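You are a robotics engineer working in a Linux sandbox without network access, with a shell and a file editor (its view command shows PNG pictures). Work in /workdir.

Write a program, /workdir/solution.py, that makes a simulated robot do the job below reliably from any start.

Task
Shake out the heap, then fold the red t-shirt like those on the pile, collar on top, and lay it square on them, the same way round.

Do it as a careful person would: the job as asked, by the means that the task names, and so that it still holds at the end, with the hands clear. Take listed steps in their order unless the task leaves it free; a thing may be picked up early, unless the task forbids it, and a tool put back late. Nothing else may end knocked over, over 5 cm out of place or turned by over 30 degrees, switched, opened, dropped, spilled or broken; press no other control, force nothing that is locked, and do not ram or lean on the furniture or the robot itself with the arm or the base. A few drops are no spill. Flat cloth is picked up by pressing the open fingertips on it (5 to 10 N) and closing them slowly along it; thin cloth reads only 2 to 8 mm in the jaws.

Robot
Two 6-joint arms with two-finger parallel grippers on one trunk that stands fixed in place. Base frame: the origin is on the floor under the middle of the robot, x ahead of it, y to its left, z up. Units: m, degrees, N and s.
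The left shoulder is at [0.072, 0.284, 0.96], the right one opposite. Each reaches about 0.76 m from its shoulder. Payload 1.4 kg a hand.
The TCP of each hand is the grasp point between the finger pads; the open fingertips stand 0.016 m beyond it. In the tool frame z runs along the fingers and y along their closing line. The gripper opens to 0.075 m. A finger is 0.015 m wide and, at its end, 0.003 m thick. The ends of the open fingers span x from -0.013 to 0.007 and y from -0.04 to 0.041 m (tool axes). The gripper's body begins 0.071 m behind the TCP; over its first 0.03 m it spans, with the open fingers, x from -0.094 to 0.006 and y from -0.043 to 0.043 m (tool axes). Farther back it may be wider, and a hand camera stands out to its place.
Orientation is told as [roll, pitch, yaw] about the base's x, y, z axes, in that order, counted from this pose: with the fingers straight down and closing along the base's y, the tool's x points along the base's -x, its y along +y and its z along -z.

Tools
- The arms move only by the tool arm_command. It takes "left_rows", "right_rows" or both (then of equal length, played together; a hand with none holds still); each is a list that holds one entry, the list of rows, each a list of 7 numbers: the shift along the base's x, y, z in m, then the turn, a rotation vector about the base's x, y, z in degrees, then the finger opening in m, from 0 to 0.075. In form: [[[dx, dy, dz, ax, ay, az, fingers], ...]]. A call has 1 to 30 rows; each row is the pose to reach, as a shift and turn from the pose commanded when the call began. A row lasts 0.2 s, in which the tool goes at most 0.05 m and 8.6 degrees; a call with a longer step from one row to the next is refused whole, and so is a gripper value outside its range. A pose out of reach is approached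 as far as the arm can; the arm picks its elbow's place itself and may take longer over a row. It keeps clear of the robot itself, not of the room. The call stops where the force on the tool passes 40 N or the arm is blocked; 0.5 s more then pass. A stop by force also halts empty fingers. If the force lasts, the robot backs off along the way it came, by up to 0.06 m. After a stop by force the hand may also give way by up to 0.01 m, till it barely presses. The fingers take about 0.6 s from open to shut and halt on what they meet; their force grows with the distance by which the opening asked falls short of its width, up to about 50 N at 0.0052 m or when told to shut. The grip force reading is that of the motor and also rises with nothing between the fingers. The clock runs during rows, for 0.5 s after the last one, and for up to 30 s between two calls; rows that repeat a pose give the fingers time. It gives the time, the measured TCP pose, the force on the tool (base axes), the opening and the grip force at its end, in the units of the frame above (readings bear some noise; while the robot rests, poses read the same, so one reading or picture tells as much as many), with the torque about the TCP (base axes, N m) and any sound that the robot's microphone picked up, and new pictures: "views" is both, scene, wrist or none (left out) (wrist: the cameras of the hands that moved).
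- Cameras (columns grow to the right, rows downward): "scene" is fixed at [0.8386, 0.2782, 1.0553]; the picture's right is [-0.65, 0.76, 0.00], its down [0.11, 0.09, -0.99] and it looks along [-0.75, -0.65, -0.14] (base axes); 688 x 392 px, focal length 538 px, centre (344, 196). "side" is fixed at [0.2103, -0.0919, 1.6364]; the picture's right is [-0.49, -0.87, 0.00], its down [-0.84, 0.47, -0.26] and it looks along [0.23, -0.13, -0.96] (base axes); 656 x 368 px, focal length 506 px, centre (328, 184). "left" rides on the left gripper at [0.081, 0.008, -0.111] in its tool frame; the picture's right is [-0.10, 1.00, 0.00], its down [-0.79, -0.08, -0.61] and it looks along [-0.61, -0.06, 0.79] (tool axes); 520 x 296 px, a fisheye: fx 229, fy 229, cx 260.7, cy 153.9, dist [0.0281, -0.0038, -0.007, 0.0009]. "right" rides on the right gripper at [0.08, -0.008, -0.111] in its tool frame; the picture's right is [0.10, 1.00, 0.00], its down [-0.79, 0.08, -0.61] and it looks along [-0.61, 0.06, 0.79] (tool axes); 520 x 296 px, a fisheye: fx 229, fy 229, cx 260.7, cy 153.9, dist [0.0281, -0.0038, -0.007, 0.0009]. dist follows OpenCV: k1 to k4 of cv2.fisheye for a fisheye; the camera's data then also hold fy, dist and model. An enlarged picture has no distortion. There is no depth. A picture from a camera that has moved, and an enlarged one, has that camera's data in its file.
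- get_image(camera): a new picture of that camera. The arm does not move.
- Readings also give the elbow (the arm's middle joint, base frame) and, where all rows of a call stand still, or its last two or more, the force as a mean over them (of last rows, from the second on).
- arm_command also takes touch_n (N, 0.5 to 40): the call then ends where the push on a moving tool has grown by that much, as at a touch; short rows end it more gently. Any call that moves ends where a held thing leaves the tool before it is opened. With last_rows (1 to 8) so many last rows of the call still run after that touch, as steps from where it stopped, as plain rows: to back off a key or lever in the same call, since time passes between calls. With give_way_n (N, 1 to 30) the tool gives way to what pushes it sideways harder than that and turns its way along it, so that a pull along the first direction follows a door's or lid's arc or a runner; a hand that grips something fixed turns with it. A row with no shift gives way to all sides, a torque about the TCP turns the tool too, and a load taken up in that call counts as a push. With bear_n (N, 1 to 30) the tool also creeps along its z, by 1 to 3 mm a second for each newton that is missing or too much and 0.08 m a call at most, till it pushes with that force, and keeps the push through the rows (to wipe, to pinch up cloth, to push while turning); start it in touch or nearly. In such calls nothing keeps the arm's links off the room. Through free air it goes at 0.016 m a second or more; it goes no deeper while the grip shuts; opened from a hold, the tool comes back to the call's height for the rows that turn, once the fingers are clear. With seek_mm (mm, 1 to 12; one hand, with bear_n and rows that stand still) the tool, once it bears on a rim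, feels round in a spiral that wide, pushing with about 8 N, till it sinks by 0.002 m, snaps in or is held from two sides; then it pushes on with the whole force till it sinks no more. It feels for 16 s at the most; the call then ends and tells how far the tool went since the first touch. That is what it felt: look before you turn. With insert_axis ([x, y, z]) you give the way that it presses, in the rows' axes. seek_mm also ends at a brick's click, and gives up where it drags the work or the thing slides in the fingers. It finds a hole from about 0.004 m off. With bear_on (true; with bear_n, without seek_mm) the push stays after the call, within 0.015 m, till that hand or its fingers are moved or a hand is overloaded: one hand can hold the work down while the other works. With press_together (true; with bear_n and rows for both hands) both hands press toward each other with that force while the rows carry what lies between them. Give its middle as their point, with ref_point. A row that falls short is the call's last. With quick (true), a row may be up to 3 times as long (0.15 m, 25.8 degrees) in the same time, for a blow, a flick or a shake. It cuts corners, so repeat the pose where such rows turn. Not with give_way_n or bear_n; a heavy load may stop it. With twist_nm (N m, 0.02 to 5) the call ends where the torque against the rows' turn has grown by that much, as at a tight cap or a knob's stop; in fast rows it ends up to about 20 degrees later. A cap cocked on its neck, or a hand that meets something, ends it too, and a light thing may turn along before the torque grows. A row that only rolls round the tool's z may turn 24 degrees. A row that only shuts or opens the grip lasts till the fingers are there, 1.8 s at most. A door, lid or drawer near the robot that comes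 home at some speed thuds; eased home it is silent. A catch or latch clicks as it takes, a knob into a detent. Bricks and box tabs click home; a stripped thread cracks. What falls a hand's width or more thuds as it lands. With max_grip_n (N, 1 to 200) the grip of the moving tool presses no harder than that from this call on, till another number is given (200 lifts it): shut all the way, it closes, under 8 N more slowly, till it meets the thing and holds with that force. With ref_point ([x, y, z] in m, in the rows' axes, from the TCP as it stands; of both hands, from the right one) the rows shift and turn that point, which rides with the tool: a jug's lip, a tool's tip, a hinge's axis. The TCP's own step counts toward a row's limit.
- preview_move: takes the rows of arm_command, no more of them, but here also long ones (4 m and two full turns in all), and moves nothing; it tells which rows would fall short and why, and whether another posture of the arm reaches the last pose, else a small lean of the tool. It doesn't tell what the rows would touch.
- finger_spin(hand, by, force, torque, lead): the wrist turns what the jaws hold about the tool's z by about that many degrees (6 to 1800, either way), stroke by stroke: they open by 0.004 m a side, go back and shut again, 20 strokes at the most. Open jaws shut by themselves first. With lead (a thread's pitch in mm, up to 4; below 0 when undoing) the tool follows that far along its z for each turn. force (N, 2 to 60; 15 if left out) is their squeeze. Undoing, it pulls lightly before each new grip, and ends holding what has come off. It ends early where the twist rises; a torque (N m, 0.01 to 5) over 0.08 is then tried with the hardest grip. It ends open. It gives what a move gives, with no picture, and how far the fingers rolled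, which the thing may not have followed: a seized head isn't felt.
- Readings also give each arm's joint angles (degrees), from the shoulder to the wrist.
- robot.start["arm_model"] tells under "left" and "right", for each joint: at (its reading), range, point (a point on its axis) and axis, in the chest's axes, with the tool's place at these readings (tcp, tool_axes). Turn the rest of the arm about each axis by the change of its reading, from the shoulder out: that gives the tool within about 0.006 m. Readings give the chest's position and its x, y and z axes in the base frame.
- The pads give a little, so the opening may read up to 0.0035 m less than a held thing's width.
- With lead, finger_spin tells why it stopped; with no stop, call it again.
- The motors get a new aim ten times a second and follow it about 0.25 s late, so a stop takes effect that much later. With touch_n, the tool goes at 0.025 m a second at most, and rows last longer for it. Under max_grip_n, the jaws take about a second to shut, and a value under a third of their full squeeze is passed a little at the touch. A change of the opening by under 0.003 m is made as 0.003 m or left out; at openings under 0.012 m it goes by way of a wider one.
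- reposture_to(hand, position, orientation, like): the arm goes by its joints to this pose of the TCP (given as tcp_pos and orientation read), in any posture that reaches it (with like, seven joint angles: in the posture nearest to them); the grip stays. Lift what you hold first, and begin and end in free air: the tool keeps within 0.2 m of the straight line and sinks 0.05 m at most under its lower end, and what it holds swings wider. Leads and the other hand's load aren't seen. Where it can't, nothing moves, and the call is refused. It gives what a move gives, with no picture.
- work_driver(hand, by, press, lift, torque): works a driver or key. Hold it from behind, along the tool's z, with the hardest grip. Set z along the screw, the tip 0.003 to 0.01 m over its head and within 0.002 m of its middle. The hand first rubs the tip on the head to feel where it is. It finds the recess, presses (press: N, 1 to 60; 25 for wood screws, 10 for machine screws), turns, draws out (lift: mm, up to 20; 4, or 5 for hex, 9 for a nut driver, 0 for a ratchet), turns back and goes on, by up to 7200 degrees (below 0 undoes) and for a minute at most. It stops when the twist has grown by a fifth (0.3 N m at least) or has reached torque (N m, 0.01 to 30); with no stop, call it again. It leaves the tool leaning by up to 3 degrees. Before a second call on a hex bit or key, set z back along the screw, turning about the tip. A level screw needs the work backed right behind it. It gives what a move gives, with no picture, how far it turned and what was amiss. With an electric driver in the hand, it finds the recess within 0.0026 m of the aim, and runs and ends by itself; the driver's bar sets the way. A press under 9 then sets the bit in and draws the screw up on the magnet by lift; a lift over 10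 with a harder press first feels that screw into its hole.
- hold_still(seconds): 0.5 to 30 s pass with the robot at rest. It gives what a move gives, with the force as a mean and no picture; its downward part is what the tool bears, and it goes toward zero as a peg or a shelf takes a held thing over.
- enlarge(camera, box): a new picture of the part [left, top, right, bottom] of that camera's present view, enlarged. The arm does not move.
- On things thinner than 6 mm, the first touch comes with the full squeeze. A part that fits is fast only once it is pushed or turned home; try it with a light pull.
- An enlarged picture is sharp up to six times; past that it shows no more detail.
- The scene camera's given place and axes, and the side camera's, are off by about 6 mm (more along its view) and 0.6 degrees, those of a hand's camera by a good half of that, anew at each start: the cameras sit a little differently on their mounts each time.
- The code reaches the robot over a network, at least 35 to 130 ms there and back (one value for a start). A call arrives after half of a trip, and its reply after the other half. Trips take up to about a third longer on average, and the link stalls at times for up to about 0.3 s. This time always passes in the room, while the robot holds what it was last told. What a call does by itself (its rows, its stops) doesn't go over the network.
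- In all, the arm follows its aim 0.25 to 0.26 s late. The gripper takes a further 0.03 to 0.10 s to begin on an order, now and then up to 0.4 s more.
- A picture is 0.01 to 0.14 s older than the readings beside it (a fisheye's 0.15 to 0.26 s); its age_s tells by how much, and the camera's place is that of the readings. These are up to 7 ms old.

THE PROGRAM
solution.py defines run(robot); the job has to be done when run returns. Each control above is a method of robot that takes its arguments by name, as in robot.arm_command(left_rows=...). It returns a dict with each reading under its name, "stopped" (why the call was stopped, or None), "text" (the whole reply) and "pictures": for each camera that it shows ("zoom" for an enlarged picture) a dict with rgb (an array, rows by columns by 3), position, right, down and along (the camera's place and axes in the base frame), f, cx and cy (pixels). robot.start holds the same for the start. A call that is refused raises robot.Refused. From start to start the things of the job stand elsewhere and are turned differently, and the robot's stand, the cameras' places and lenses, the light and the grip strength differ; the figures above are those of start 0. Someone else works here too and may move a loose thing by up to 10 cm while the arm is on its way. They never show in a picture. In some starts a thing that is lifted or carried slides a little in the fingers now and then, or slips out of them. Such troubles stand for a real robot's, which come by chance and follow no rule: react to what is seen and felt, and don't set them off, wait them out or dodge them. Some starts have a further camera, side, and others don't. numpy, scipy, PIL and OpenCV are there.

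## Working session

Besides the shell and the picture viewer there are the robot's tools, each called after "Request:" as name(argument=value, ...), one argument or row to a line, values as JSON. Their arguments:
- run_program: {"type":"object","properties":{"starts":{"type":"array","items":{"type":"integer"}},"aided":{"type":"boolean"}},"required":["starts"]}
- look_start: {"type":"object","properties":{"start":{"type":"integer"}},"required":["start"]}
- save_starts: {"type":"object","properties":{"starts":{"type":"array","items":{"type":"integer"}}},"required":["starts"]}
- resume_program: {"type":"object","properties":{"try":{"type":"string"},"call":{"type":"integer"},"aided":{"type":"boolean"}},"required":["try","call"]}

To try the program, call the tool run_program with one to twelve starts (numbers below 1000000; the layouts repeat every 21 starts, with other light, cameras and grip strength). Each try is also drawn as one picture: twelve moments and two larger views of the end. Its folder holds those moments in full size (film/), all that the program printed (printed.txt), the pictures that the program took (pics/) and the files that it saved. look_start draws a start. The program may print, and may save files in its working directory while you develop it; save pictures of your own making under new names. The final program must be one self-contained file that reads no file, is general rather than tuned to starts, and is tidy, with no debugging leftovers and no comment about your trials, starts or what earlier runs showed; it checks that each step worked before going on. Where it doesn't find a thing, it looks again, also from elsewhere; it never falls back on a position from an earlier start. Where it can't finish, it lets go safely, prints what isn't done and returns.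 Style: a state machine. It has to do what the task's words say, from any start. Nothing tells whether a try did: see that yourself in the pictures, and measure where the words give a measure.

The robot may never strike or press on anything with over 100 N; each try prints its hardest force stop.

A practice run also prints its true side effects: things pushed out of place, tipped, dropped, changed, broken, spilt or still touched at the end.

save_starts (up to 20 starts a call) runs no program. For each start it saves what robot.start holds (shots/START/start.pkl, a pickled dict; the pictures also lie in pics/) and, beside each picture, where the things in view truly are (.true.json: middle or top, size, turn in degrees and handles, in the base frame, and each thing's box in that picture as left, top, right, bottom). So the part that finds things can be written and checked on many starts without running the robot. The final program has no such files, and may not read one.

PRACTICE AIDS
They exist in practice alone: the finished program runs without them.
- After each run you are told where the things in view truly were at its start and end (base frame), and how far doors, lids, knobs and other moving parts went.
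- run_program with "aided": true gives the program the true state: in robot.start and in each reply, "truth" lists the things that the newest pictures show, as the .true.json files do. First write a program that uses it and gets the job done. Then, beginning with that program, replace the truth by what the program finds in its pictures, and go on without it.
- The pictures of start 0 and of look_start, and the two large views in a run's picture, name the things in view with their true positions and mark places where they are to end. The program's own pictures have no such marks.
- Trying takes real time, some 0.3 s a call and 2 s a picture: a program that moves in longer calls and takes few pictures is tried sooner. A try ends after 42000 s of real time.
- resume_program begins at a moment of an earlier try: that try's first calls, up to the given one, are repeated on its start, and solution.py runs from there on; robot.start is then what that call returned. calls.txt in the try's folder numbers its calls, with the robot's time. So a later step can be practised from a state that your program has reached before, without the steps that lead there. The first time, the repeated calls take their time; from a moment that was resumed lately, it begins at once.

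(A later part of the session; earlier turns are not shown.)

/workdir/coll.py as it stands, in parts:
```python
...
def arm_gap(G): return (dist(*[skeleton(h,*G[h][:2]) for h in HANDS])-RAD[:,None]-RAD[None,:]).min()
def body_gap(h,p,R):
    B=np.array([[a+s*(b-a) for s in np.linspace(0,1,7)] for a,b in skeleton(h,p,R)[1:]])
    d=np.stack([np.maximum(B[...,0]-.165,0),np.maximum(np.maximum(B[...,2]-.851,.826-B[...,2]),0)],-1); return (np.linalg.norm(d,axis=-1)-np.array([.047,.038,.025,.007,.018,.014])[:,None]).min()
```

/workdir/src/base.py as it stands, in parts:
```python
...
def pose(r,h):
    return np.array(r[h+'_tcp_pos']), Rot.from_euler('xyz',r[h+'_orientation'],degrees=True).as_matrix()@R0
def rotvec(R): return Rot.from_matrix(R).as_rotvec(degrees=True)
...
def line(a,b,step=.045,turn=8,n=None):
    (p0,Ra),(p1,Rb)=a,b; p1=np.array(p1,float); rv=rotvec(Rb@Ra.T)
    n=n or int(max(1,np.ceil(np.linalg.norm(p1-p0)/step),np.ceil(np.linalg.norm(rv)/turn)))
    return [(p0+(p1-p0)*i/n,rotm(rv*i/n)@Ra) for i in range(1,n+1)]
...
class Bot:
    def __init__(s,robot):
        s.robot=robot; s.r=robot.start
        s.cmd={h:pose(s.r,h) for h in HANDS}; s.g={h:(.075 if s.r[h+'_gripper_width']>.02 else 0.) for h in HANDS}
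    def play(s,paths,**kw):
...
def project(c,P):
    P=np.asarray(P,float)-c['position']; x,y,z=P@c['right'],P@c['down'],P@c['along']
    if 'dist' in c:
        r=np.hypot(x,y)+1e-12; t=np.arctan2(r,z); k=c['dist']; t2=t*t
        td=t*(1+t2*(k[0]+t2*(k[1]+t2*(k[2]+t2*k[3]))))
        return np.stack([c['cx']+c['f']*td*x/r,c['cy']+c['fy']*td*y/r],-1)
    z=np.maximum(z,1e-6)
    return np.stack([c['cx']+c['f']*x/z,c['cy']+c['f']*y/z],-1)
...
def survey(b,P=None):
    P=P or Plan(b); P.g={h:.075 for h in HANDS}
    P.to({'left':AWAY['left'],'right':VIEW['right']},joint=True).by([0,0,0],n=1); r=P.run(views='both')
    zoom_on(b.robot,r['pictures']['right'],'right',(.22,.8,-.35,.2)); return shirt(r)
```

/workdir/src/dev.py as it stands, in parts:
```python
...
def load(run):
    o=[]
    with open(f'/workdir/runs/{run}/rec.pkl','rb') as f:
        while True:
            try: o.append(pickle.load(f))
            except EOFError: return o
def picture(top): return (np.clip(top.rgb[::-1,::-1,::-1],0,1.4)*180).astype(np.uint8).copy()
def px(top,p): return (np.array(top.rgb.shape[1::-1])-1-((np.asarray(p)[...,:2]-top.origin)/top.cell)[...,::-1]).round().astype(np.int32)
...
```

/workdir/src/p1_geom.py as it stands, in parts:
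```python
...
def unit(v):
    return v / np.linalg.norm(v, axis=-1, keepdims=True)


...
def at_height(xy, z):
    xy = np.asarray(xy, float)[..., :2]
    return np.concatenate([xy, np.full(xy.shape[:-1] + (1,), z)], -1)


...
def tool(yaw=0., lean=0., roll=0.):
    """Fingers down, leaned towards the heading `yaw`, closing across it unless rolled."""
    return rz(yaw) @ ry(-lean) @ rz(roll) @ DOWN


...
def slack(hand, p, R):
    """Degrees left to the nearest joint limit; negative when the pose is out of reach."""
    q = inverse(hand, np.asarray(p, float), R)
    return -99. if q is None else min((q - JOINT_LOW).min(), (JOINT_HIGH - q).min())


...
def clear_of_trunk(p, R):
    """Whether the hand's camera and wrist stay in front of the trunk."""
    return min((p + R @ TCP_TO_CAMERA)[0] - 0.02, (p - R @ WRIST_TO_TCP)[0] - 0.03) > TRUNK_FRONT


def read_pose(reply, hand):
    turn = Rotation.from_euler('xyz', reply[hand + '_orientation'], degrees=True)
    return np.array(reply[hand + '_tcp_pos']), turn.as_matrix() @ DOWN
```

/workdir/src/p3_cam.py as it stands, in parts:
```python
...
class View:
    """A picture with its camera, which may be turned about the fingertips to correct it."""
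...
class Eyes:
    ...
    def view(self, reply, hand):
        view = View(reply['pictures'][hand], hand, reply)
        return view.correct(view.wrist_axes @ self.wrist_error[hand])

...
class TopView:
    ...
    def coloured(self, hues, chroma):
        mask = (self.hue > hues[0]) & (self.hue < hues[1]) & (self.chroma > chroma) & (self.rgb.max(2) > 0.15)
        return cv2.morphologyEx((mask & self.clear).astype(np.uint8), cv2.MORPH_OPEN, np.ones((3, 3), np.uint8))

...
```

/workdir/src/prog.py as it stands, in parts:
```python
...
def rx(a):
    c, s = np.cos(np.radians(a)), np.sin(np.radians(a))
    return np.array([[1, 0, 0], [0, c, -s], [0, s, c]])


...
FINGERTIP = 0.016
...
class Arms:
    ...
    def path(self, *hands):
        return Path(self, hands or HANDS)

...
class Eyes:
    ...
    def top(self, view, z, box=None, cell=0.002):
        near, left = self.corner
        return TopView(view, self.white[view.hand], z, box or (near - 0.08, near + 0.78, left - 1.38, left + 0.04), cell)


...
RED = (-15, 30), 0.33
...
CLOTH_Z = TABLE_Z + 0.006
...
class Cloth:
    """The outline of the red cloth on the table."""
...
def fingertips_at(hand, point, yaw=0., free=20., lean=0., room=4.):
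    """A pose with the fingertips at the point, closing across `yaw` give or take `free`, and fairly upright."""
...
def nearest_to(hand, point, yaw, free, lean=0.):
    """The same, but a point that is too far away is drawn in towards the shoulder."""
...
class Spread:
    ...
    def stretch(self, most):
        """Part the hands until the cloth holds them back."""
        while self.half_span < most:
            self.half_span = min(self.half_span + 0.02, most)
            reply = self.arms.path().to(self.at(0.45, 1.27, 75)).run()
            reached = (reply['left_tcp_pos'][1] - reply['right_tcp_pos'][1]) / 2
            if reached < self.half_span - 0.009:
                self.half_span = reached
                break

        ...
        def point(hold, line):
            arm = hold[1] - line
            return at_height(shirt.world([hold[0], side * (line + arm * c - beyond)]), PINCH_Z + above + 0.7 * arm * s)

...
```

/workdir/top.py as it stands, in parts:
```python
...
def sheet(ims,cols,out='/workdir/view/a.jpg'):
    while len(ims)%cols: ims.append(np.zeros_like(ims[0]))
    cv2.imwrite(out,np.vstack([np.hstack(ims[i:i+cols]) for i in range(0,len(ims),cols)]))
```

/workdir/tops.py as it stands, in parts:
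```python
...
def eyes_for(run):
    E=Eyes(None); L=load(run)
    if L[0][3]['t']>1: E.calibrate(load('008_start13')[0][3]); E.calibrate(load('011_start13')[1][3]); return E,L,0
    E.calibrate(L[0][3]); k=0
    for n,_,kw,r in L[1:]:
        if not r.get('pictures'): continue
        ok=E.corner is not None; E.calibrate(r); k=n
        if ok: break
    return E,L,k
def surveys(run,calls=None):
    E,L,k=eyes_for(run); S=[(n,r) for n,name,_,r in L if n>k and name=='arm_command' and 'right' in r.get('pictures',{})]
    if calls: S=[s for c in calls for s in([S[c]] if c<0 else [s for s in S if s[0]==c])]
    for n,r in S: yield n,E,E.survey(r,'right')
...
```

View /workdir/view/a.jpg

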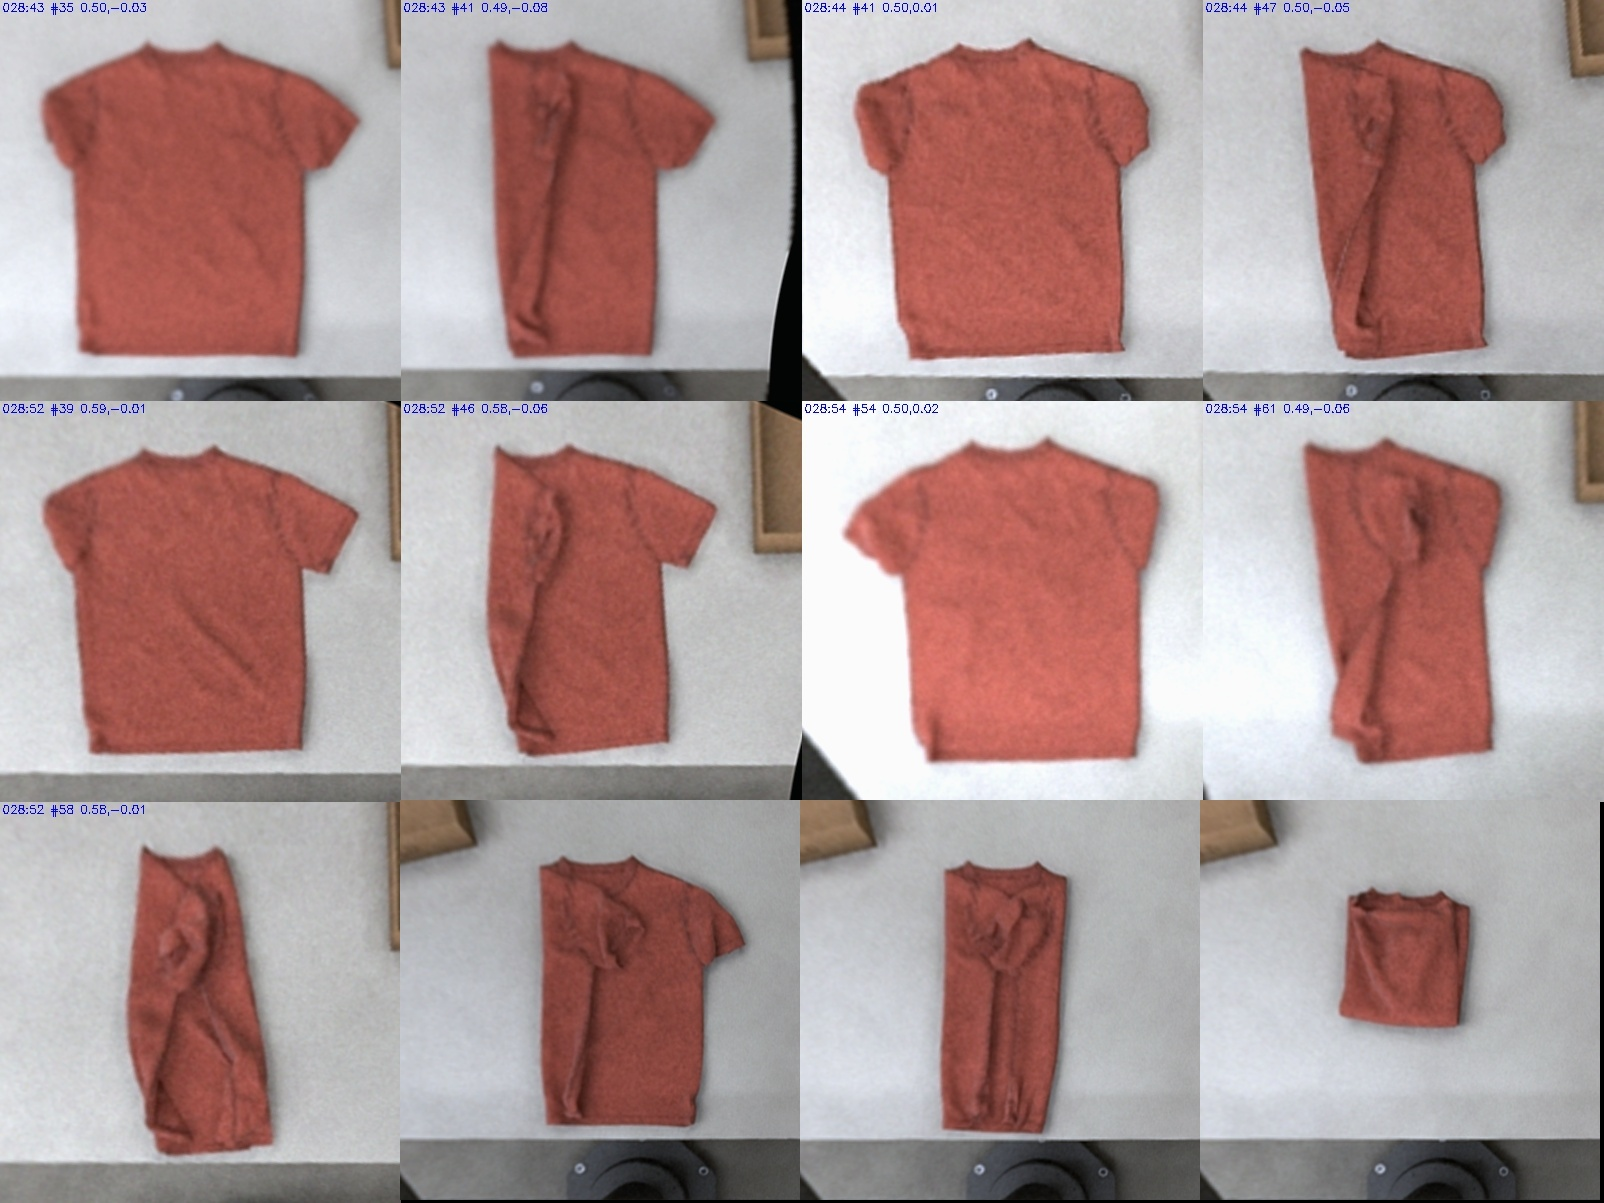

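```bash
cd /workdir
cat > /tmp/g1.py <<'E'
import sys; sys.path.insert(0,'/workdir/src'); sys.path.insert(0,'/workdir')
from fake import *
def P(point,R): return np.asarray(point,float)-FINGERTIP*R[:,2],R
for hx in (.26,.275,.325,.375,.41):
  print('hx',hx)
  for vs,ve in((.21,-.005),):
    S0=nearest_to('left',np.array([hx+.32,vs,.742]),0,15); 
    S1=nearest_to('left',np.array([hx+.32,ve,.755]),0,25)
    print('  sleeve',(S0[0]+FINGERTIP*S0[1][:,2]),S0[1][:,2],(S1[0]+FINGERTIP*S1[1][:,2]),S1[1][:,2])
    for yaw in(0,15,30,45):
      for lean in range(-20,46,2):
        p,R=P([hx+.02,.145,.742],tool(yaw,lean))
        if lean>=0 and slack('right',p,R)>4: break
      o=f'   yaw {yaw} lean {lean} trunk {clear_of_trunk(p,R)} gap {arm_gap({"left":S0,"right":(p,R)}):.3f} body {body_gap("right",p,R):.3f} |'
      for phi in(30,45,60):
        q=P([hx+.02,.06,.76],rx(phi)@R); sl=slack('right',*q)
        o+=f' {phi}: sl {sl:.0f}'+(f' gap {arm_gap({"left":S1,"right":q}):.3f} b {body_gap("right",*q):.3f}' if sl>-90 else '')
      print(o)
    a=fingertips_at('right',np.array([hx+.016,.145,.742]),58,5,28); b=fingertips_at('right',np.array([hx+.016,.06,.755]),70,5,37)
    print('   old',arm_gap({'left':S0,'right':a}).round(3),arm_gap({'left':S1,'right':b}).round(3))
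E
python3 /tmp/g1.py
```

```text
hx 0.26
  sleeve [0.58  0.21  0.742] [ 0.174  0.    -0.985] [ 0.58  -0.005  0.755] [ 0.5    0.    -0.866]
   yaw 0 lean 0 trunk True gap -0.008 body 0.020 | 30: sl 61 gap 0.063 b 0.021 45: sl 50 gap 0.079 b 0.016 60: sl 43 gap 0.083 b 0.016
   yaw 15 lean 0 trunk True gap -0.019 body 0.023 | 30: sl 62 gap 0.055 b 0.020 45: sl 51 gap 0.081 b 0.019 60: sl 43 gap 0.083 b 0.024
   yaw 30 lean 2 trunk True gap -0.023 body 0.026 | 30: sl 61 gap 0.058 b 0.023 45: sl 49 gap 0.091 b 0.024 60: sl 41 gap 0.091 b 0.040
   yaw 45 lean 2 trunk True gap -0.029 body 0.039 | 30: sl 61 gap 0.056 b 0.037 45: sl 48 gap 0.097 b 0.041 60: sl 40 gap 0.096 b 0.060
   old 0.061 0.069
hx 0.275
  sleeve [0.595 0.21  0.742] [ 0.242  0.    -0.97 ] [ 0.595 -0.005  0.755] [ 0.528 -0.046 -0.848]
   yaw 0 lean 0 trunk True gap -0.005 body 0.034 | 30: sl 64 gap 0.058 b 0.035 45: sl 53 gap 0.085 b 0.031 60: sl 43 gap 0.088 b 0.031
   yaw 15 lean 2 trunk True gap -0.014 body 0.032 | 30: sl 63 gap 0.057 b 0.030 45: sl 52 gap 0.090 b 0.030 60: sl 44 gap 0.091 b 0.035
   yaw 30 lean 2 trunk True gap -0.022 body 0.040 | 30: sl 64 gap 0.052 b 0.038 45: sl 52 gap 0.091 b 0.039 60: sl 44 gap 0.094 b 0.051
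   yaw 45 lean 4 trunk True gap -0.022 body 0.050 | 30: sl 62 gap 0.058 b 0.049 45: sl 49 gap 0.099 b 0.053 60: sl 39 gap 0.103 b 0.072
   old 0.063 0.068
hx 0.325
  sleeve [0.645 0.21  0.742] [ 0.407  0.    -0.914] [ 0.645 -0.005  0.755] [ 0.695  0.    -0.719]
   yaw 0 lean 8 trunk True gap -0.002 body 0.064 | 30: sl 67 gap 0.040 b 0.065 45: sl 56 gap 0.069 b 0.064 60: sl 45 gap 0.090 b 0.065
   yaw 15 lean 10 trunk True gap -0.003 body 0.064 | 30: sl 65 gap 0.042 b 0.064 45: sl 54 gap 0.073 b 0.064 60: sl 39 gap 0.095 b 0.070
   yaw 30 lean 10 trunk True gap -0.005 body 0.074 | 30: sl 65 gap 0.041 b 0.074 45: sl 54 gap 0.072 b 0.077 60: sl 36 gap 0.098 b 0.089
   yaw 45 lean 10 trunk True gap -0.007 body 0.090 | 30: sl 64 gap 0.040 b 0.090 45: sl 53 gap 0.072 b 0.097 60: sl 35 gap 0.101 b 0.098
   old 0.056 0.05
hx 0.375
  sleeve [0.695 0.21  0.742] [ 0.588  0.    -0.809] [0.673 0.005 0.755] [ 0.708 -0.125 -0.695]
   yaw 0 lean 20 trunk True gap 0.007 body 0.092 | 30: sl 67 gap 0.055 b 0.092 45: sl 57 gap 0.087 b 0.092 60: sl 38 gap 0.105 b 0.094
   yaw 15 lean 18 trunk True gap 0.014 body 0.100 | 30: sl 67 gap 0.054 b 0.100 45: sl 57 gap 0.084 b 0.101 60: sl 34 gap 0.102 b 0.108
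   yaw 30 lean 16 trunk True gap 0.016 body 0.114 | 30: sl 69 gap 0.048 b 0.114 45: sl 58 gap 0.079 b 0.119 60: sl 33 gap 0.100 b 0.124
   yaw 45 lean 16 trunk True gap 0.019 body 0.132 | 30: sl 65 gap 0.048 b 0.133 45: sl 53 gap 0.080 b 0.141 60: sl 30 gap 0.100 b 0.123
   old 0.055 0.038
hx 0.41
  sleeve [0.73  0.21  0.742] [ 0.695  0.    -0.719] [0.679 0.018 0.755] [ 0.708 -0.125 -0.695]
   yaw 0 lean 26 trunk True gap 0.011 body 0.119 | 30: sl 69 gap 0.055 b 0.119 45: sl 59 gap 0.081 b 0.119 60: sl 36 gap 0.082 b 0.121
   yaw 15 lean 24 trunk True gap 0.023 body 0.126 | 30: sl 69 gap 0.054 b 0.126 45: sl 55 gap 0.081 b 0.129 60: sl 30 gap 0.081 b 0.129
   yaw 30 lean 22 trunk True gap 0.030 body 0.141 | 30: sl 70 gap 0.050 b 0.142 45: sl 54 gap 0.079 b 0.148 60: sl 27 gap 0.080 b 0.135
   yaw 45 lean 20 trunk True gap 0.028 body 0.162 | 30: sl 64 gap 0.045 b 0.165 45: sl 52 gap 0.078 b 0.167 60: sl 27 gap 0.079 b 0.143
   old 0.055 0.029
```

```bash
cd /workdir; for s in 45 60 50 46; do echo "--- $s"; grep -n -B9 -E "caught no|robot's body|limit at 40" runs/028_start$s/log.txt | grep -v "truth [fc]" | cut -c1-210 | head -24; done; for s in 44 54; do grep -n -B5 "not where" runs/028_start$s/log.txt | cut -c1-160; done
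```

```text
--- 45
92-    flaw Frame([0.292 0.001 1.968]) half 0.153 neck [0.405 0.006] sleeves [np.float64(0.189), np.float64(0.184)] it lies in creases
93-  >> shake_by_ends . (([0.639 0.201], [ 0.655 -0.171]))
94-#49 t142.1 14s | l [0.629 0.196 0.81 ] F[-5  2  1] w30.0 g0 | r [ 0.644 -0.166  0.814] F[-1  0  0] w30.0 g0 
95-     truth red [0.518, 0.0, 0.744] [[0.302, -0.149, 0.744], [0.294, 0.135, 0.742], [0.615, 0.151, 0.741], [0.649, -0.14, 0.741]] [0.712, 0.009, 0.742] 0.91 0.761
97-    offset left [0.635 0.193 0.742] None
98-    offset right [ 0.651 -0.164  0.742] None
99-#50 t144.1 34s | l [0.634 0.195 0.758] F[2 0 2] w30.0 g0 | r [ 0.648 -0.165  0.759] F[-1  0  3] w30.0 g0 
100-#51 t152.1 234s | l [0.625 0.196 0.777] F[-4  0  0] w0.0 g39 | r [ 0.639 -0.166  0.771] F[ 3  0 -2] w1.7 g51 
101:inspect_shirt: the left hand caught no cloth
--
107-    flaw Frame([ 0.299 -0.004  2.486]) half 0.155 neck [ 0.4   -0.002] sleeves [np.float64(0.189), np.float64(0.184)] it lies in creases
108-  >> shake_by_ends . (([0.645 0.197], [ 0.645 -0.173]))
109-#54 t164.1 11s | l [0.635 0.191 0.816] F[-1  0  1] w30.0 g0 | r [ 0.632 -0.167  0.811] F[-5 -1  1] w30.0 g0 
110-     truth red [0.523, -0.004, 0.744] [[0.31, -0.152, 0.744], [0.3, 0.133, 0.742], [0.621, 0.15, 0.741], [0.646, -0.148, 0.741]] [0.715, 0.0, 0.742] 0.9 0.758
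112-    offset left [0.641 0.19  0.742] None
113-    offset right [ 0.642 -0.166  0.742] None
114-#55 t166.1 29s | l [0.639 0.19  0.757] F[-4  0  3] w30.0 g0 | r [ 0.64  -0.165  0.758] F[-10  -2   4] w30.0 g0 
115-#56 t169.3 83s | l [0.63  0.192 0.774] F[11 -3 -2] w0.0 g39 | r [ 0.629 -0.167  0.77 ] F[-1  0 -2] w4.0 g6 
116:inspect_shirt: the left hand caught no cloth
--
122-    flaw Frame([ 0.305  0.002 -0.472]) half 0.155 neck [ 0.402 -0.002] sleeves [np.float64(0.189), np.float64(0.177)] it lies in creases
123-  >> shake_by_ends . (([0.661 0.187], [ 0.649 -0.169]))
124-#59 t181.6 13s | l [0.65  0.181 0.802] F[ 5 -1 -1] w30.0 g0 | r [ 0.639 -0.166  0.815] F[ 0 -1  1] w30.0 g0 
125-     truth red [0.528, -0.009, 0.744] [[0.309, -0.149, 0.743], [0.313, 0.139, 0.742], [0.635, 0.141, 0.741], [0.639, -0.15, 0.741]] [0.722, -0.015, 0.742] 0.9 0.767
--- 60
162-    flaw Frame([ 0.421 -0.001 -0.037]) half 0.153 neck [ 0.397 -0.005] sleeves [np.float64(0.191), np.float64(0.189)] it lies in creases
163-  >> shake_by_ends . (([0.669 0.157], [ 0.669 -0.171]))
164-#84 t234.5 12s | l [0.66  0.154 0.812] F[-3  1  1] w30.0 g0 | r [ 0.662 -0.167  0.809] F[0 0 1] w30.0 g0 
165-     truth red [0.657, -0.008, 0.744] [[0.431, 0.155, 0.742], [0.43, -0.165, 0.746], [0.753, -0.182, 0.741], [0.767, 0.153, 0.741]] [0.852, -0.013, 0.742] 0.94 0.765
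167-    offset left [0.672 0.15  0.742] None
168-    offset right [ 0.673 -0.163  0.742] None
169-#85 t236.5 20s | l [0.667 0.152 0.757] F[-7  3  1] w30.0 g0 | r [ 0.667 -0.165  0.754] F[-2 -1  1] w30.0 g0 
170-#86 t239.5 134s | l [0.658 0.153 0.771] F[ 2  0 -2] w0.8 g60 | r [ 0.662 -0.167  0.773] F[ 8  2 -2] w1.2 g60 
171:inspect_shirt: the left hand caught no cloth
--- 50
20-    find_cloth . . -> area 0.025 len 0.186 hem 0.00
21-  >> shake_by_ends . (([ 0.206 -0.265], [ 0.386 -0.399]), ([ 0.206 -0.265], [ 0.382 -0.403]), ([ 0.206 -0.265], [ 0.388 -0.393]), ([ 0.22  -0.251], [ 0.386 -0.399]), ([ 0.22  -0.251], [ 0.382 -0.403]), ([ 0.
22-#8 t36.0 15s | l [ 0.213 -0.263  0.813] F[-1  6  0] w29.9 g0 | r [ 0.382 -0.398  0.812] F[0 0 0] w29.9 g0 
23-     truth red [0.294, -0.327, 0.774] [[0.36, -0.326, 0.742], [0.313, -0.323, 0.742], [0.265, -0.233, 0.741], [0.343, -0.4, 0.741]] [0.221, -0.327, 0.747] 0.19 0.857
27-    offset left [ 0.213 -0.268  0.742] [-0.002 -0.014]
28-    offset right [ 0.379 -0.395  0.742] [0.002 0.   ]
29:#9 t37.0 4s | l [ 0.21  -0.264  0.812] F[-4 10  1] w29.9 g0 | r [ 0.381 -0.398  0.81 ] F[-2  0  0] w29.9 g0  left hand out of reach, approached as far as the arm can: row 1 (row 1: the arm would meet the rob
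30:inspect_shirt: left hand out of reach, approached as far as the arm can: row 1 (row 1: the arm would meet the robot's body; short by 0.003 m and 0.0 degrees)
--- 46
78-    neckline . . Frame([ 0.79  -0.002  0.701]) 0.746 -> 9.59792
79-    face_up True true True
80-  >> turn_over . ([0.37 0.15], [ 0.376 -0.16 ])
81-#40 t114.3 13s | l [0.383 0.141 0.812] F[0 0 1] w40.0 g0 | r [ 0.388 -0.149  0.815] F[ 0 -1  0] w40.0 g0 
82-     truth red [0.602, -0.001, 0.744] [[0.378, 0.153, 0.742], [0.38, -0.155, 0.742], [0.701, -0.232, 0.743], [0.678, 0.194, 0.741]] [0.799, 0.001, 0.742] 0.95 0.768
83-    offset left [0.381 0.14  0.742] [ 0.002 -0.002]
84-    offset right [ 0.386 -0.15   0.742] [0.006 0.01 ]
85-#41 t116.4 26s | l [0.385 0.137 0.759] F[-1  2  5] w39.8 g0 | r [ 0.396 -0.139  0.758] F[-2 -2  5] w39.8 g0 
86-#42 t119.4 98s | l [0.38  0.136 0.784] F[ 1 -1 -2] w3.0 g57 | r [ 0.391 -0.137  0.784] F[-1  0 -3] w2.8 g57 
87:#43 t125.6 172s | l [ 0.647 -0.003  0.776] F[-1  0  0] w29.9 g0 | r [ 0.372 -0.005  0.77 ] F[ 1 -1  1] w29.8 g0 stopped in row 28 (right hand): the force on the tool passed its limit at 40 N (the readings ar
88:inspect_shirt: stopped in row 28 (right hand): the force on the tool passed its limit at 40 N (the readings are from after the stop); the commanded pose is now the measured one
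77-  > fold_side . . Frame([ 0.285 -0.008  3.507]) left
78-#38 t115.3 16s | l [0.605 0.193 0.812] F[-10   2  -2] w35.1 g0 | r [0.293 0.125 0.809] F[-3 -5  0] w35.1 g0 
79-#39 t116.4 5s | l [0.605 0.193 0.812] F[-1  0  0] w35.1 g0 | r [0.293 0.125 0.809] F[ 0 -3  1] w35.1 g0 
80-     truth red [0.505, 0.011, 0.745] [[0.291, -0.153, 0.747], [0.278, 0.133, 0.743], [0.588, 0.197, 0.741], [0.597, -0.167, 0.741]] [0.702, 0.025, 0.742] 0.9
81-    offset left [0.608 0.194 0.742] [-0.002  0.002]
82:fold_left: the shirt is not where it was seen
104-  > fold_side . . Frame([ 0.276 -0.016  3.341]) left
105-#51 t150.5 15s | l [0.594 0.219 0.813] F[ 4 -1  0] w35.0 g0 | r [0.286 0.115 0.808] F[-2 -4  0] w35.0 g0 
106-#52 t151.5 4s | l [0.594 0.219 0.813] F[-1  0  1] w35.0 g0 | r [0.285 0.115 0.808] F[-2 -3  1] w35.0 g0 
107-     truth red [0.497, 0.008, 0.744] [[0.275, -0.152, 0.742], [0.28, 0.126, 0.742], [0.587, 0.239, 0.741], [0.607, -0.15, 0.741]] [0.693, 0.019, 0.742] 0.94
108-    offset left [0.596 0.221 0.742] [-0.008  0.006]
109:fold_left: the shirt is not where it was seen
```

```bash
cd /workdir; ls -d runs/02[2456]*; grep -E "==|>|find_|truth red" runs/026_start13/log.txt | cut -c1-190 | head -70
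```

```text
runs/022_start13
runs/024_start13
runs/025_start13
runs/026_start13
== turn_round call 0 t 174
     truth red [0.53, -0.058, 0.753] [[0.642, -0.051, 0.745], [0.618, -0.072, 0.745], [0.525, -0.051, 0.754], [0.54, -0.106, 0.757]] [0.642, -0.058, 0.742] 0.26 0.788
    find_cloth . . -> area 0.036 len 0.220 hem 0.00 0.00
    find_parcel . . 0.740 -> Box([ 0.538 -0.061 85.524] [0.173 0.204])
  > swing_round . Box([ 0.538 -0.061 -4.476] [0.204 0.173]) 0.290
== check_turn call 6 t 196
     truth red [0.494, -0.012, 0.753] [[0.389, -0.037, 0.744], [0.406, -0.003, 0.744], [0.499, -0.018, 0.755], [0.48, 0.035, 0.757]] [0.382, -0.018, 0.742] 0.26 0.789
    find_cloth . . -> area 0.037 len 0.224 hem 0.00 0.00
    find_parcel . . 0.740 -> Box([ 0.487 -0.015 86.383] [0.173 0.206])
== fetch_pile call 7 t 200
     truth red [0.494, -0.012, 0.753] [[0.389, -0.037, 0.744], [0.406, -0.003, 0.744], [0.499, -0.018, 0.755], [0.48, 0.035, 0.757]] [0.382, -0.018, 0.742] 0.26 0.789
    find_pile . . -> Box([ 0.572 -0.631 21.415] [0.2  0.17])
    neckline . . Frame([ 0.665 -0.595 21.415]) 0.782 -> 11.531396
    neckline . . Frame([  0.479  -0.668 201.415]) 0.782 -> 2.8210223
    plan_slide Box([ 0.572 -0.631 21.415] [0.2  0.17]) [ 0.42  -0.237  0.   ] [0.02  0.015 6.   ] . . -> ([-0.034  0.034], [ 0.502 -0.46  -1.084])
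  > tow . [-0.034  0.034] [ 0.572 -0.631 21.415] [ 0.502 -0.46  -1.084]
== fetch_pile call 12 t 214
     truth red [0.494, -0.012, 0.753] [[0.389, -0.037, 0.744], [0.406, -0.003, 0.744], [0.499, -0.018, 0.755], [0.48, 0.035, 0.757]] [0.382, -0.018, 0.742] 0.26 0.789
    find_pile . . -> Box([ 0.507 -0.467  1.345] [0.206 0.176])
    plan_slide Box([ 0.507 -0.467  1.345] [0.2  0.17]) [ 0.42  -0.237  0.   ] [0.02  0.015 6.   ] . . -> ([-0.015  0.037], [ 0.42  -0.238 -0.037])
  > tow . [-0.015  0.037] [ 0.507 -0.467  1.345] [ 0.42  -0.238 -0.037]
== fetch_pile call 15 t 228
     truth red [0.494, -0.012, 0.753] [[0.389, -0.037, 0.744], [0.406, -0.003, 0.744], [0.499, -0.018, 0.755], [0.48, 0.035, 0.757]] [0.382, -0.018, 0.742] 0.26 0.789
    find_pile . . -> Box([ 0.43  -0.245  3.694] [0.208 0.176])
    plan_slide Box([ 0.43  -0.245  3.694] [0.2  0.17]) [ 0.42  -0.237  0.   ] [0.02  0.015 6.   ] . . -> None
== stack call 16 t 233
     truth red [0.494, -0.012, 0.753] [[0.389, -0.037, 0.744], [0.406, -0.003, 0.744], [0.499, -0.018, 0.755], [0.48, 0.035, 0.757]] [0.382, -0.018, 0.742] 0.26 0.789
    find_cloth . . -> area 0.036 len 0.226 hem 0.00 0.00
    find_parcel . . 0.740 -> Box([ 0.487 -0.015 -3.487] [0.206 0.173])
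  > lay_on_pile . Frame([ 0.59  -0.021 -3.487]) 0.740 -1 Box([ 0.43  -0.245  3.694] [0.2  0.17])
== check_stack call 21 t 259
     truth red [0.429, -0.249, 0.797] [[0.516, -0.318, 0.784], [0.495, -0.175, 0.791], [0.464, -0.263, 0.796], [0.505, -0.222, 0.793]] [0.549, -0.253, 0.782] 0.29 0.829
    find_parcel . . 0.782 -> Box([ 0.44  -0.252  5.671] [0.213 0.201])
== return_pile call 22 t 262
     truth red [0.429, -0.249, 0.797] [[0.516, -0.318, 0.784], [0.495, -0.175, 0.791], [0.464, -0.263, 0.796], [0.505, -0.222, 0.793]] [0.549, -0.253, 0.782] 0.29 0.829
    find_stack . . -> Box([ 0.438 -0.245 94.733] [0.189 0.218])
    plan_slide Box([ 0.438 -0.245  4.733] [0.2  0.17]) [ 0.572 -0.631 21.415] [0.014 0.014 7.   ] . . -> ([ -0.031   0.085 -90.    180.   ], [ 0.491 -0.381 24.459])
  > push . [ -0.031   0.085 -90.    180.   ] [ 0.438 -0.245  4.733] [ 0.491 -0.381 24.459]
== return_pile call 28 t 275
     truth red [0.464, -0.401, 0.797] [[0.568, -0.439, 0.784], [0.504, -0.31, 0.79], [0.502, -0.404, 0.795], [0.528, -0.353, 0.793]] [0.58, -0.369, 0.782] 0.29 0.827
    find_stack . . -> Box([ 0.472 -0.398 22.254] [0.219 0.189])
    plan_slide Box([ 0.472 -0.398 22.254] [0.2  0.17]) [ 0.572 -0.631 21.415] [0.014 0.014 7.   ] . . -> ([ -0.001   0.085 -90.      0.   ], [ 0.572 -0.631 21.357])
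  > push . [ -0.001   0.085 -90.      0.   ] [ 0.472 -0.398 22.254] [ 0.572 -0.631 21.357]
== return_pile call 34 t 292
     truth red [0.569, -0.641, 0.797] [[0.671, -0.684, 0.784], [0.617, -0.555, 0.789], [0.607, -0.644, 0.795], [0.637, -0.596, 0.793]] [0.688, -0.615, 0.781] 0.29 0.826
    find_stack . . -> Box([ 0.578 -0.633 19.396] [0.214 0.193])
    plan_slide Box([ 0.578 -0.633 19.396] [0.2  0.17]) [ 0.572 -0.631 21.415] [0.014 0.014 7.   ] . . -> None
== return_tray call 35 t 296
```

```bash
cd /workdir; python3 tops.py -w .17 -p .00085 -c 3 -z .76 026_start13:1,7,16 && cp view/a.jpg /tmp/x1.jpg; python3 tops.py -w .17 -p .00085 -c 3 -z .8 026_start13:22,29,35; python3 -c "
import cv2,numpy as np
a,b=cv2.imread('/tmp/x1.jpg'),cv2.imread('/workdir/view/a.jpg'); w=min(a.shape[1],b.shape[1]); cv2.imwrite('/workdir/view/a.jpg',np.vstack([a[:,:w],b[:,:w]]))"; python3 - <<'E'
import sys; sys.path.insert(0,'/workdir/src')
from dev import *
L=load('026_start13'); T={}
for n,_,_,r in L:
    for t in r.get('truth',[]): T[t['name']]=t
for t in T.values(): print(t)
E
```

```text
{'name': 'red t-shirt', 'centre': [0.569, -0.641, 0.797], 'corners': [[0.686, -0.724, 0.776], [0.644, -0.513, 0.785], [0.455, -0.582, 0.808], [0.496, -0.737, 0.812]], 'top_z': 0.826, 'own_corners': [[0.671, -0.684, 0.784], [0.617, -0.555, 0.789], [0.607, -0.644, 0.795], [0.637, -0.596, 0.793]], 'lies_open': 0.29, 'neck': [0.688, -0.615, 0.781]}
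{'name': 'cardboard flat', 'centre': [0.791, 0.283, 0.767], 'size': [0.26, 0.2, 0.055], 'yaw': -76.0, 'tilt': 0, 'foot_top_z': [0.74, 0.795]}
{'name': 'folded yellow t-shirt', 'centre': [0.573, -0.634, 0.771], 'size': [0.189, 0.229, 0.021], 'yaw': -73.0, 'tilt': 0, 'foot_top_z': [0.761, 0.782]}
{'name': 'folded blue t-shirt', 'centre': [0.57, -0.624, 0.75], 'size': [0.189, 0.229, 0.021], 'yaw': -72.0, 'tilt': 0, 'foot_top_z': [0.738, 0.762]}
```

View /workdir/view/a.jpg

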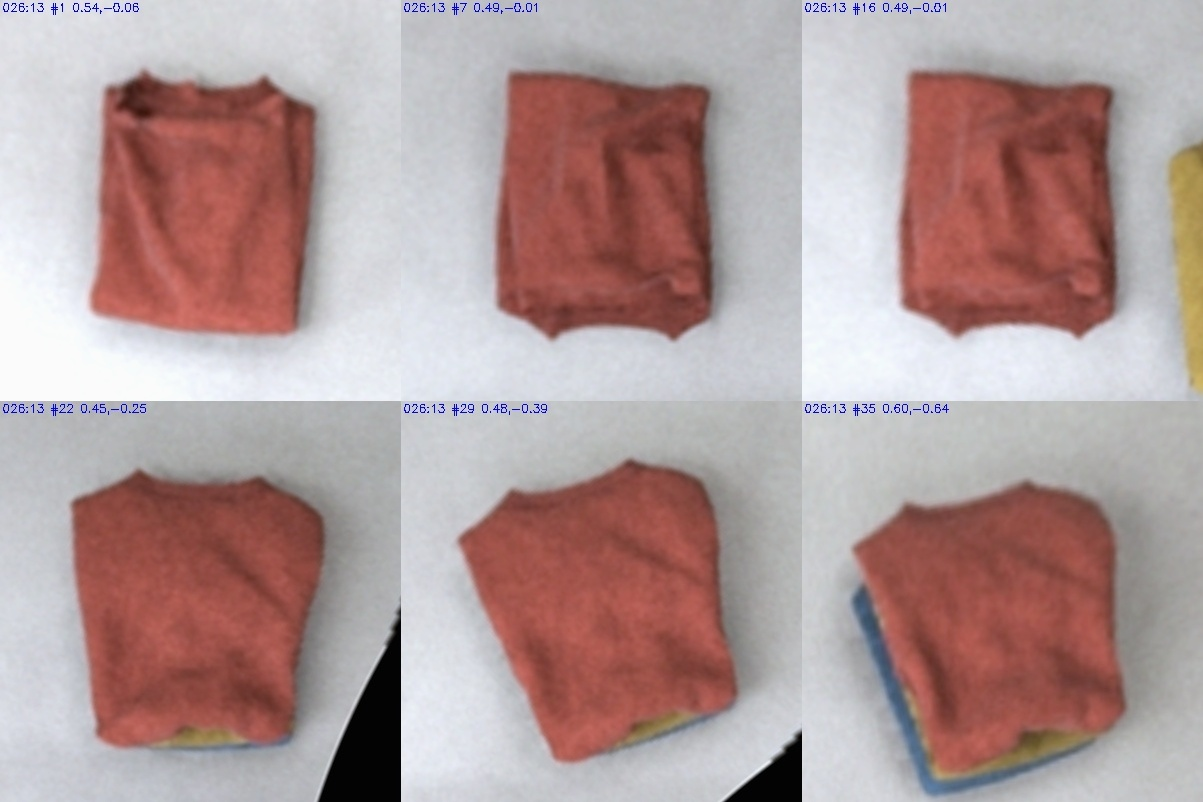

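```bash
cd /workdir; cat > /tmp/a1.py <<'E'
import sys,glob,re; sys.path.insert(0,'/workdir')
from tops import *
out=[]; ims=[]
def offset(self,reply,hand,point):
    (x,y),view=point[:2],self.eyes.view(reply,hand); el=unit(view.position-point)[2]
    close=self.eyes.top(view,CLOTH_Z,(x-.05,x+.05,y-.05,y+.05))
    red,distance=close.coloured(*RED)>0,np.linalg.norm(close.points-(x,y),axis=-1)
    known=close.clear&(distance<.05)&(red|(close.rgb.max(2)>.35))
    if known.sum()<300: return el,known.sum(),9,np.zeros(2),close
    shifts=np.mgrid[-.026:.027:.002,-.026:.027:.002].reshape(2,-1).T
    depth=self.depth(close.points[known]-shifts[:,None]); wrong=np.clip(np.where(red[known],-depth,depth)/.004+.5,0,1)
    misfit=np.average(wrong,1,np.exp(-(distance[known]/.04)**2)); best=(misfit+50*(shifts**2).sum(1)).argmin()
    return el,known.sum(),misfit[best],shifts[best],close
for d in sorted(glob.glob('runs/028_*')):
    R=d[5:]; E,L,k=eyes_for(R); cloth=None
    for n,name,kw,r in L:
        if n<=k or name!='arm_command' or not r.get('pictures'): continue
        if r['right_tcp_pos'][2]>1.2: last=r; cloth=None; continue
        if cloth is None: cloth=Cloth(E,E.survey(last,'right'))
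        for h in r['pictures']:
            p,Rm=read_pose(r,h); pt=at_height(p+FINGERTIP*Rm[:,2],.742); el,kn,m,s,close=offset(cloth,r,h,pt); out.append((el,kn,m,*s))
            if el>.73 and kn>=300 and (m>.15 or abs(s).max()>.015):
                im=cv2.resize(picture(close),None,fx=3,fy=3); o=((px(close,cloth.outline)+.5)*3).astype(np.int32); cv2.polylines(im,[o],True,(0,255,0)); cv2.putText(im,f'{R[-2:]}#{n}{h[0]} {el:.2f} {m:.2f}',(2,10),0,.35,(255,0,0)); cv2.putText(im,str(s),(2,22),0,.35,(255,0,0)); ims.append(im)
o=np.array(out); ok=(o[:,0]>.73)&(o[:,1]>=300); print(len(o),ok.sum(),np.percentile(o[ok,2],[50,80,90,97,100]),np.percentile(abs(o[ok,3:]).max(1),[50,80,90,97,100]))
sheet(ims[:30],10)
E
python3 /tmp/a1.py
```

```text
168 116 [0.021 0.026 0.03  0.037 0.07 ] [0.006 0.012 0.017 0.024 0.026]
```

View /workdir/view/a.jpg

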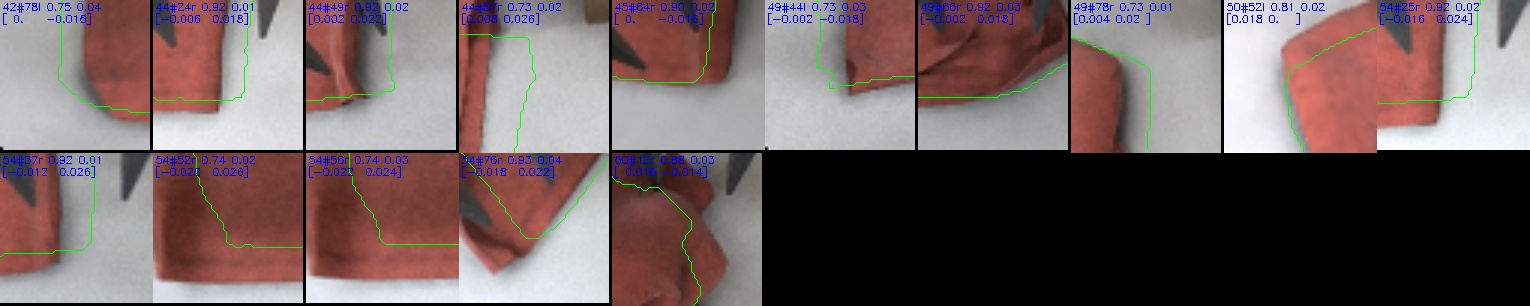

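```bash
cd /workdir; cat > /tmp/a2.py <<'E'
import sys,glob,re; sys.path.insert(0,'/workdir')
from tops import *
ims=[]
for R,calls in(('028_start54',(23,24,25,26,27)),('028_start44',(22,23,24,25,26))):
    E,L,k=eyes_for(R); print(R,E.corner,E.wrist_error)
    for n,name,kw,r in L:
        if n not in calls or not r.get('pictures') or name!='arm_command': continue
        t=next(t for t in r['truth'] if t['name'].startswith('red'))
        for h in r['pictures']:
            v=E.survey(r,'right') if r[h+'_tcp_pos'][2]>1.2 and h=='right' else E.view(r,h)
            if h=='left' and r[h+'_tcp_pos'][2]>1.1: continue
            im=v.rgb[...,::-1].copy(); p,Rm=read_pose(r,h); raw=View(r['pictures'][h],h,r)
            for c in t['own_corners']: cv2.circle(im,tuple(v.project(c).astype(int)),3,(0,255,0),1); cv2.circle(im,tuple(raw.project(c).astype(int)),2,(255,0,0),1)
            for s in(1,-1): cv2.circle(im,tuple(v.project(p+Rm@[0,s*r[h+'_gripper_width']/2,.016]).astype(int)),3,(0,255,255),1)
            cv2.putText(im,f'{R[-2:]}#{n}{h[0]}',(2,12),0,.45,(255,0,0)); ims.append(im); print(n,h,p,r[h+'_orientation'],v.turn,v.shift,t['own_corners'][:2])
sheet(ims,3)
E
python3 /tmp/a2.py
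```

```text
028_start54 [0.198 0.4  ] {'left': array([-1.568,  0.43 , -0.732]), 'right': array([ 4.091,  2.524, -1.977])}
24 right [ 0.348 -0.03   1.345] [-59.5, 22.4, 141.2] [-6.891 -0.158 -1.399] [ 0.001 -0.001 -0.001] [[0.401, -0.158, 0.742], [0.418, 0.151, 0.752]]
25 right [ 0.426 -0.162  0.812] [0.0, -0.8, 0.0] [-3.729  3.067  1.943] 0.0 [[0.401, -0.158, 0.742], [0.418, 0.151, 0.752]]
25 left [0.441 0.134 0.815] [-0.5, -0.9, -0.1] [-0.983 -1.297  0.724] 0.0 [[0.401, -0.158, 0.742], [0.418, 0.151, 0.752]]
028_start44 [0.251 0.295] {'left': array([ 1.151, -1.075, -0.002]), 'right': array([ 3.149,  0.441, -4.782])}
23 right [ 0.347 -0.029  1.346] [-59.7, 22.5, 141.4] [-6.842 -1.413  1.641] [ 0.002 -0.001 -0.001] [[0.412, -0.153, 0.742], [0.443, 0.153, 0.744]]
24 right [ 0.435 -0.151  0.813] [0.1, -0.8, 0.4] [-1.544  2.807  4.775] 0.0 [[0.412, -0.153, 0.742], [0.443, 0.153, 0.744]]
24 left [0.464 0.139 0.813] [-0.3, -0.6, -0.3] [1.402 0.718 0.014] 0.0 [[0.412, -0.153, 0.742], [0.443, 0.153, 0.744]]
```

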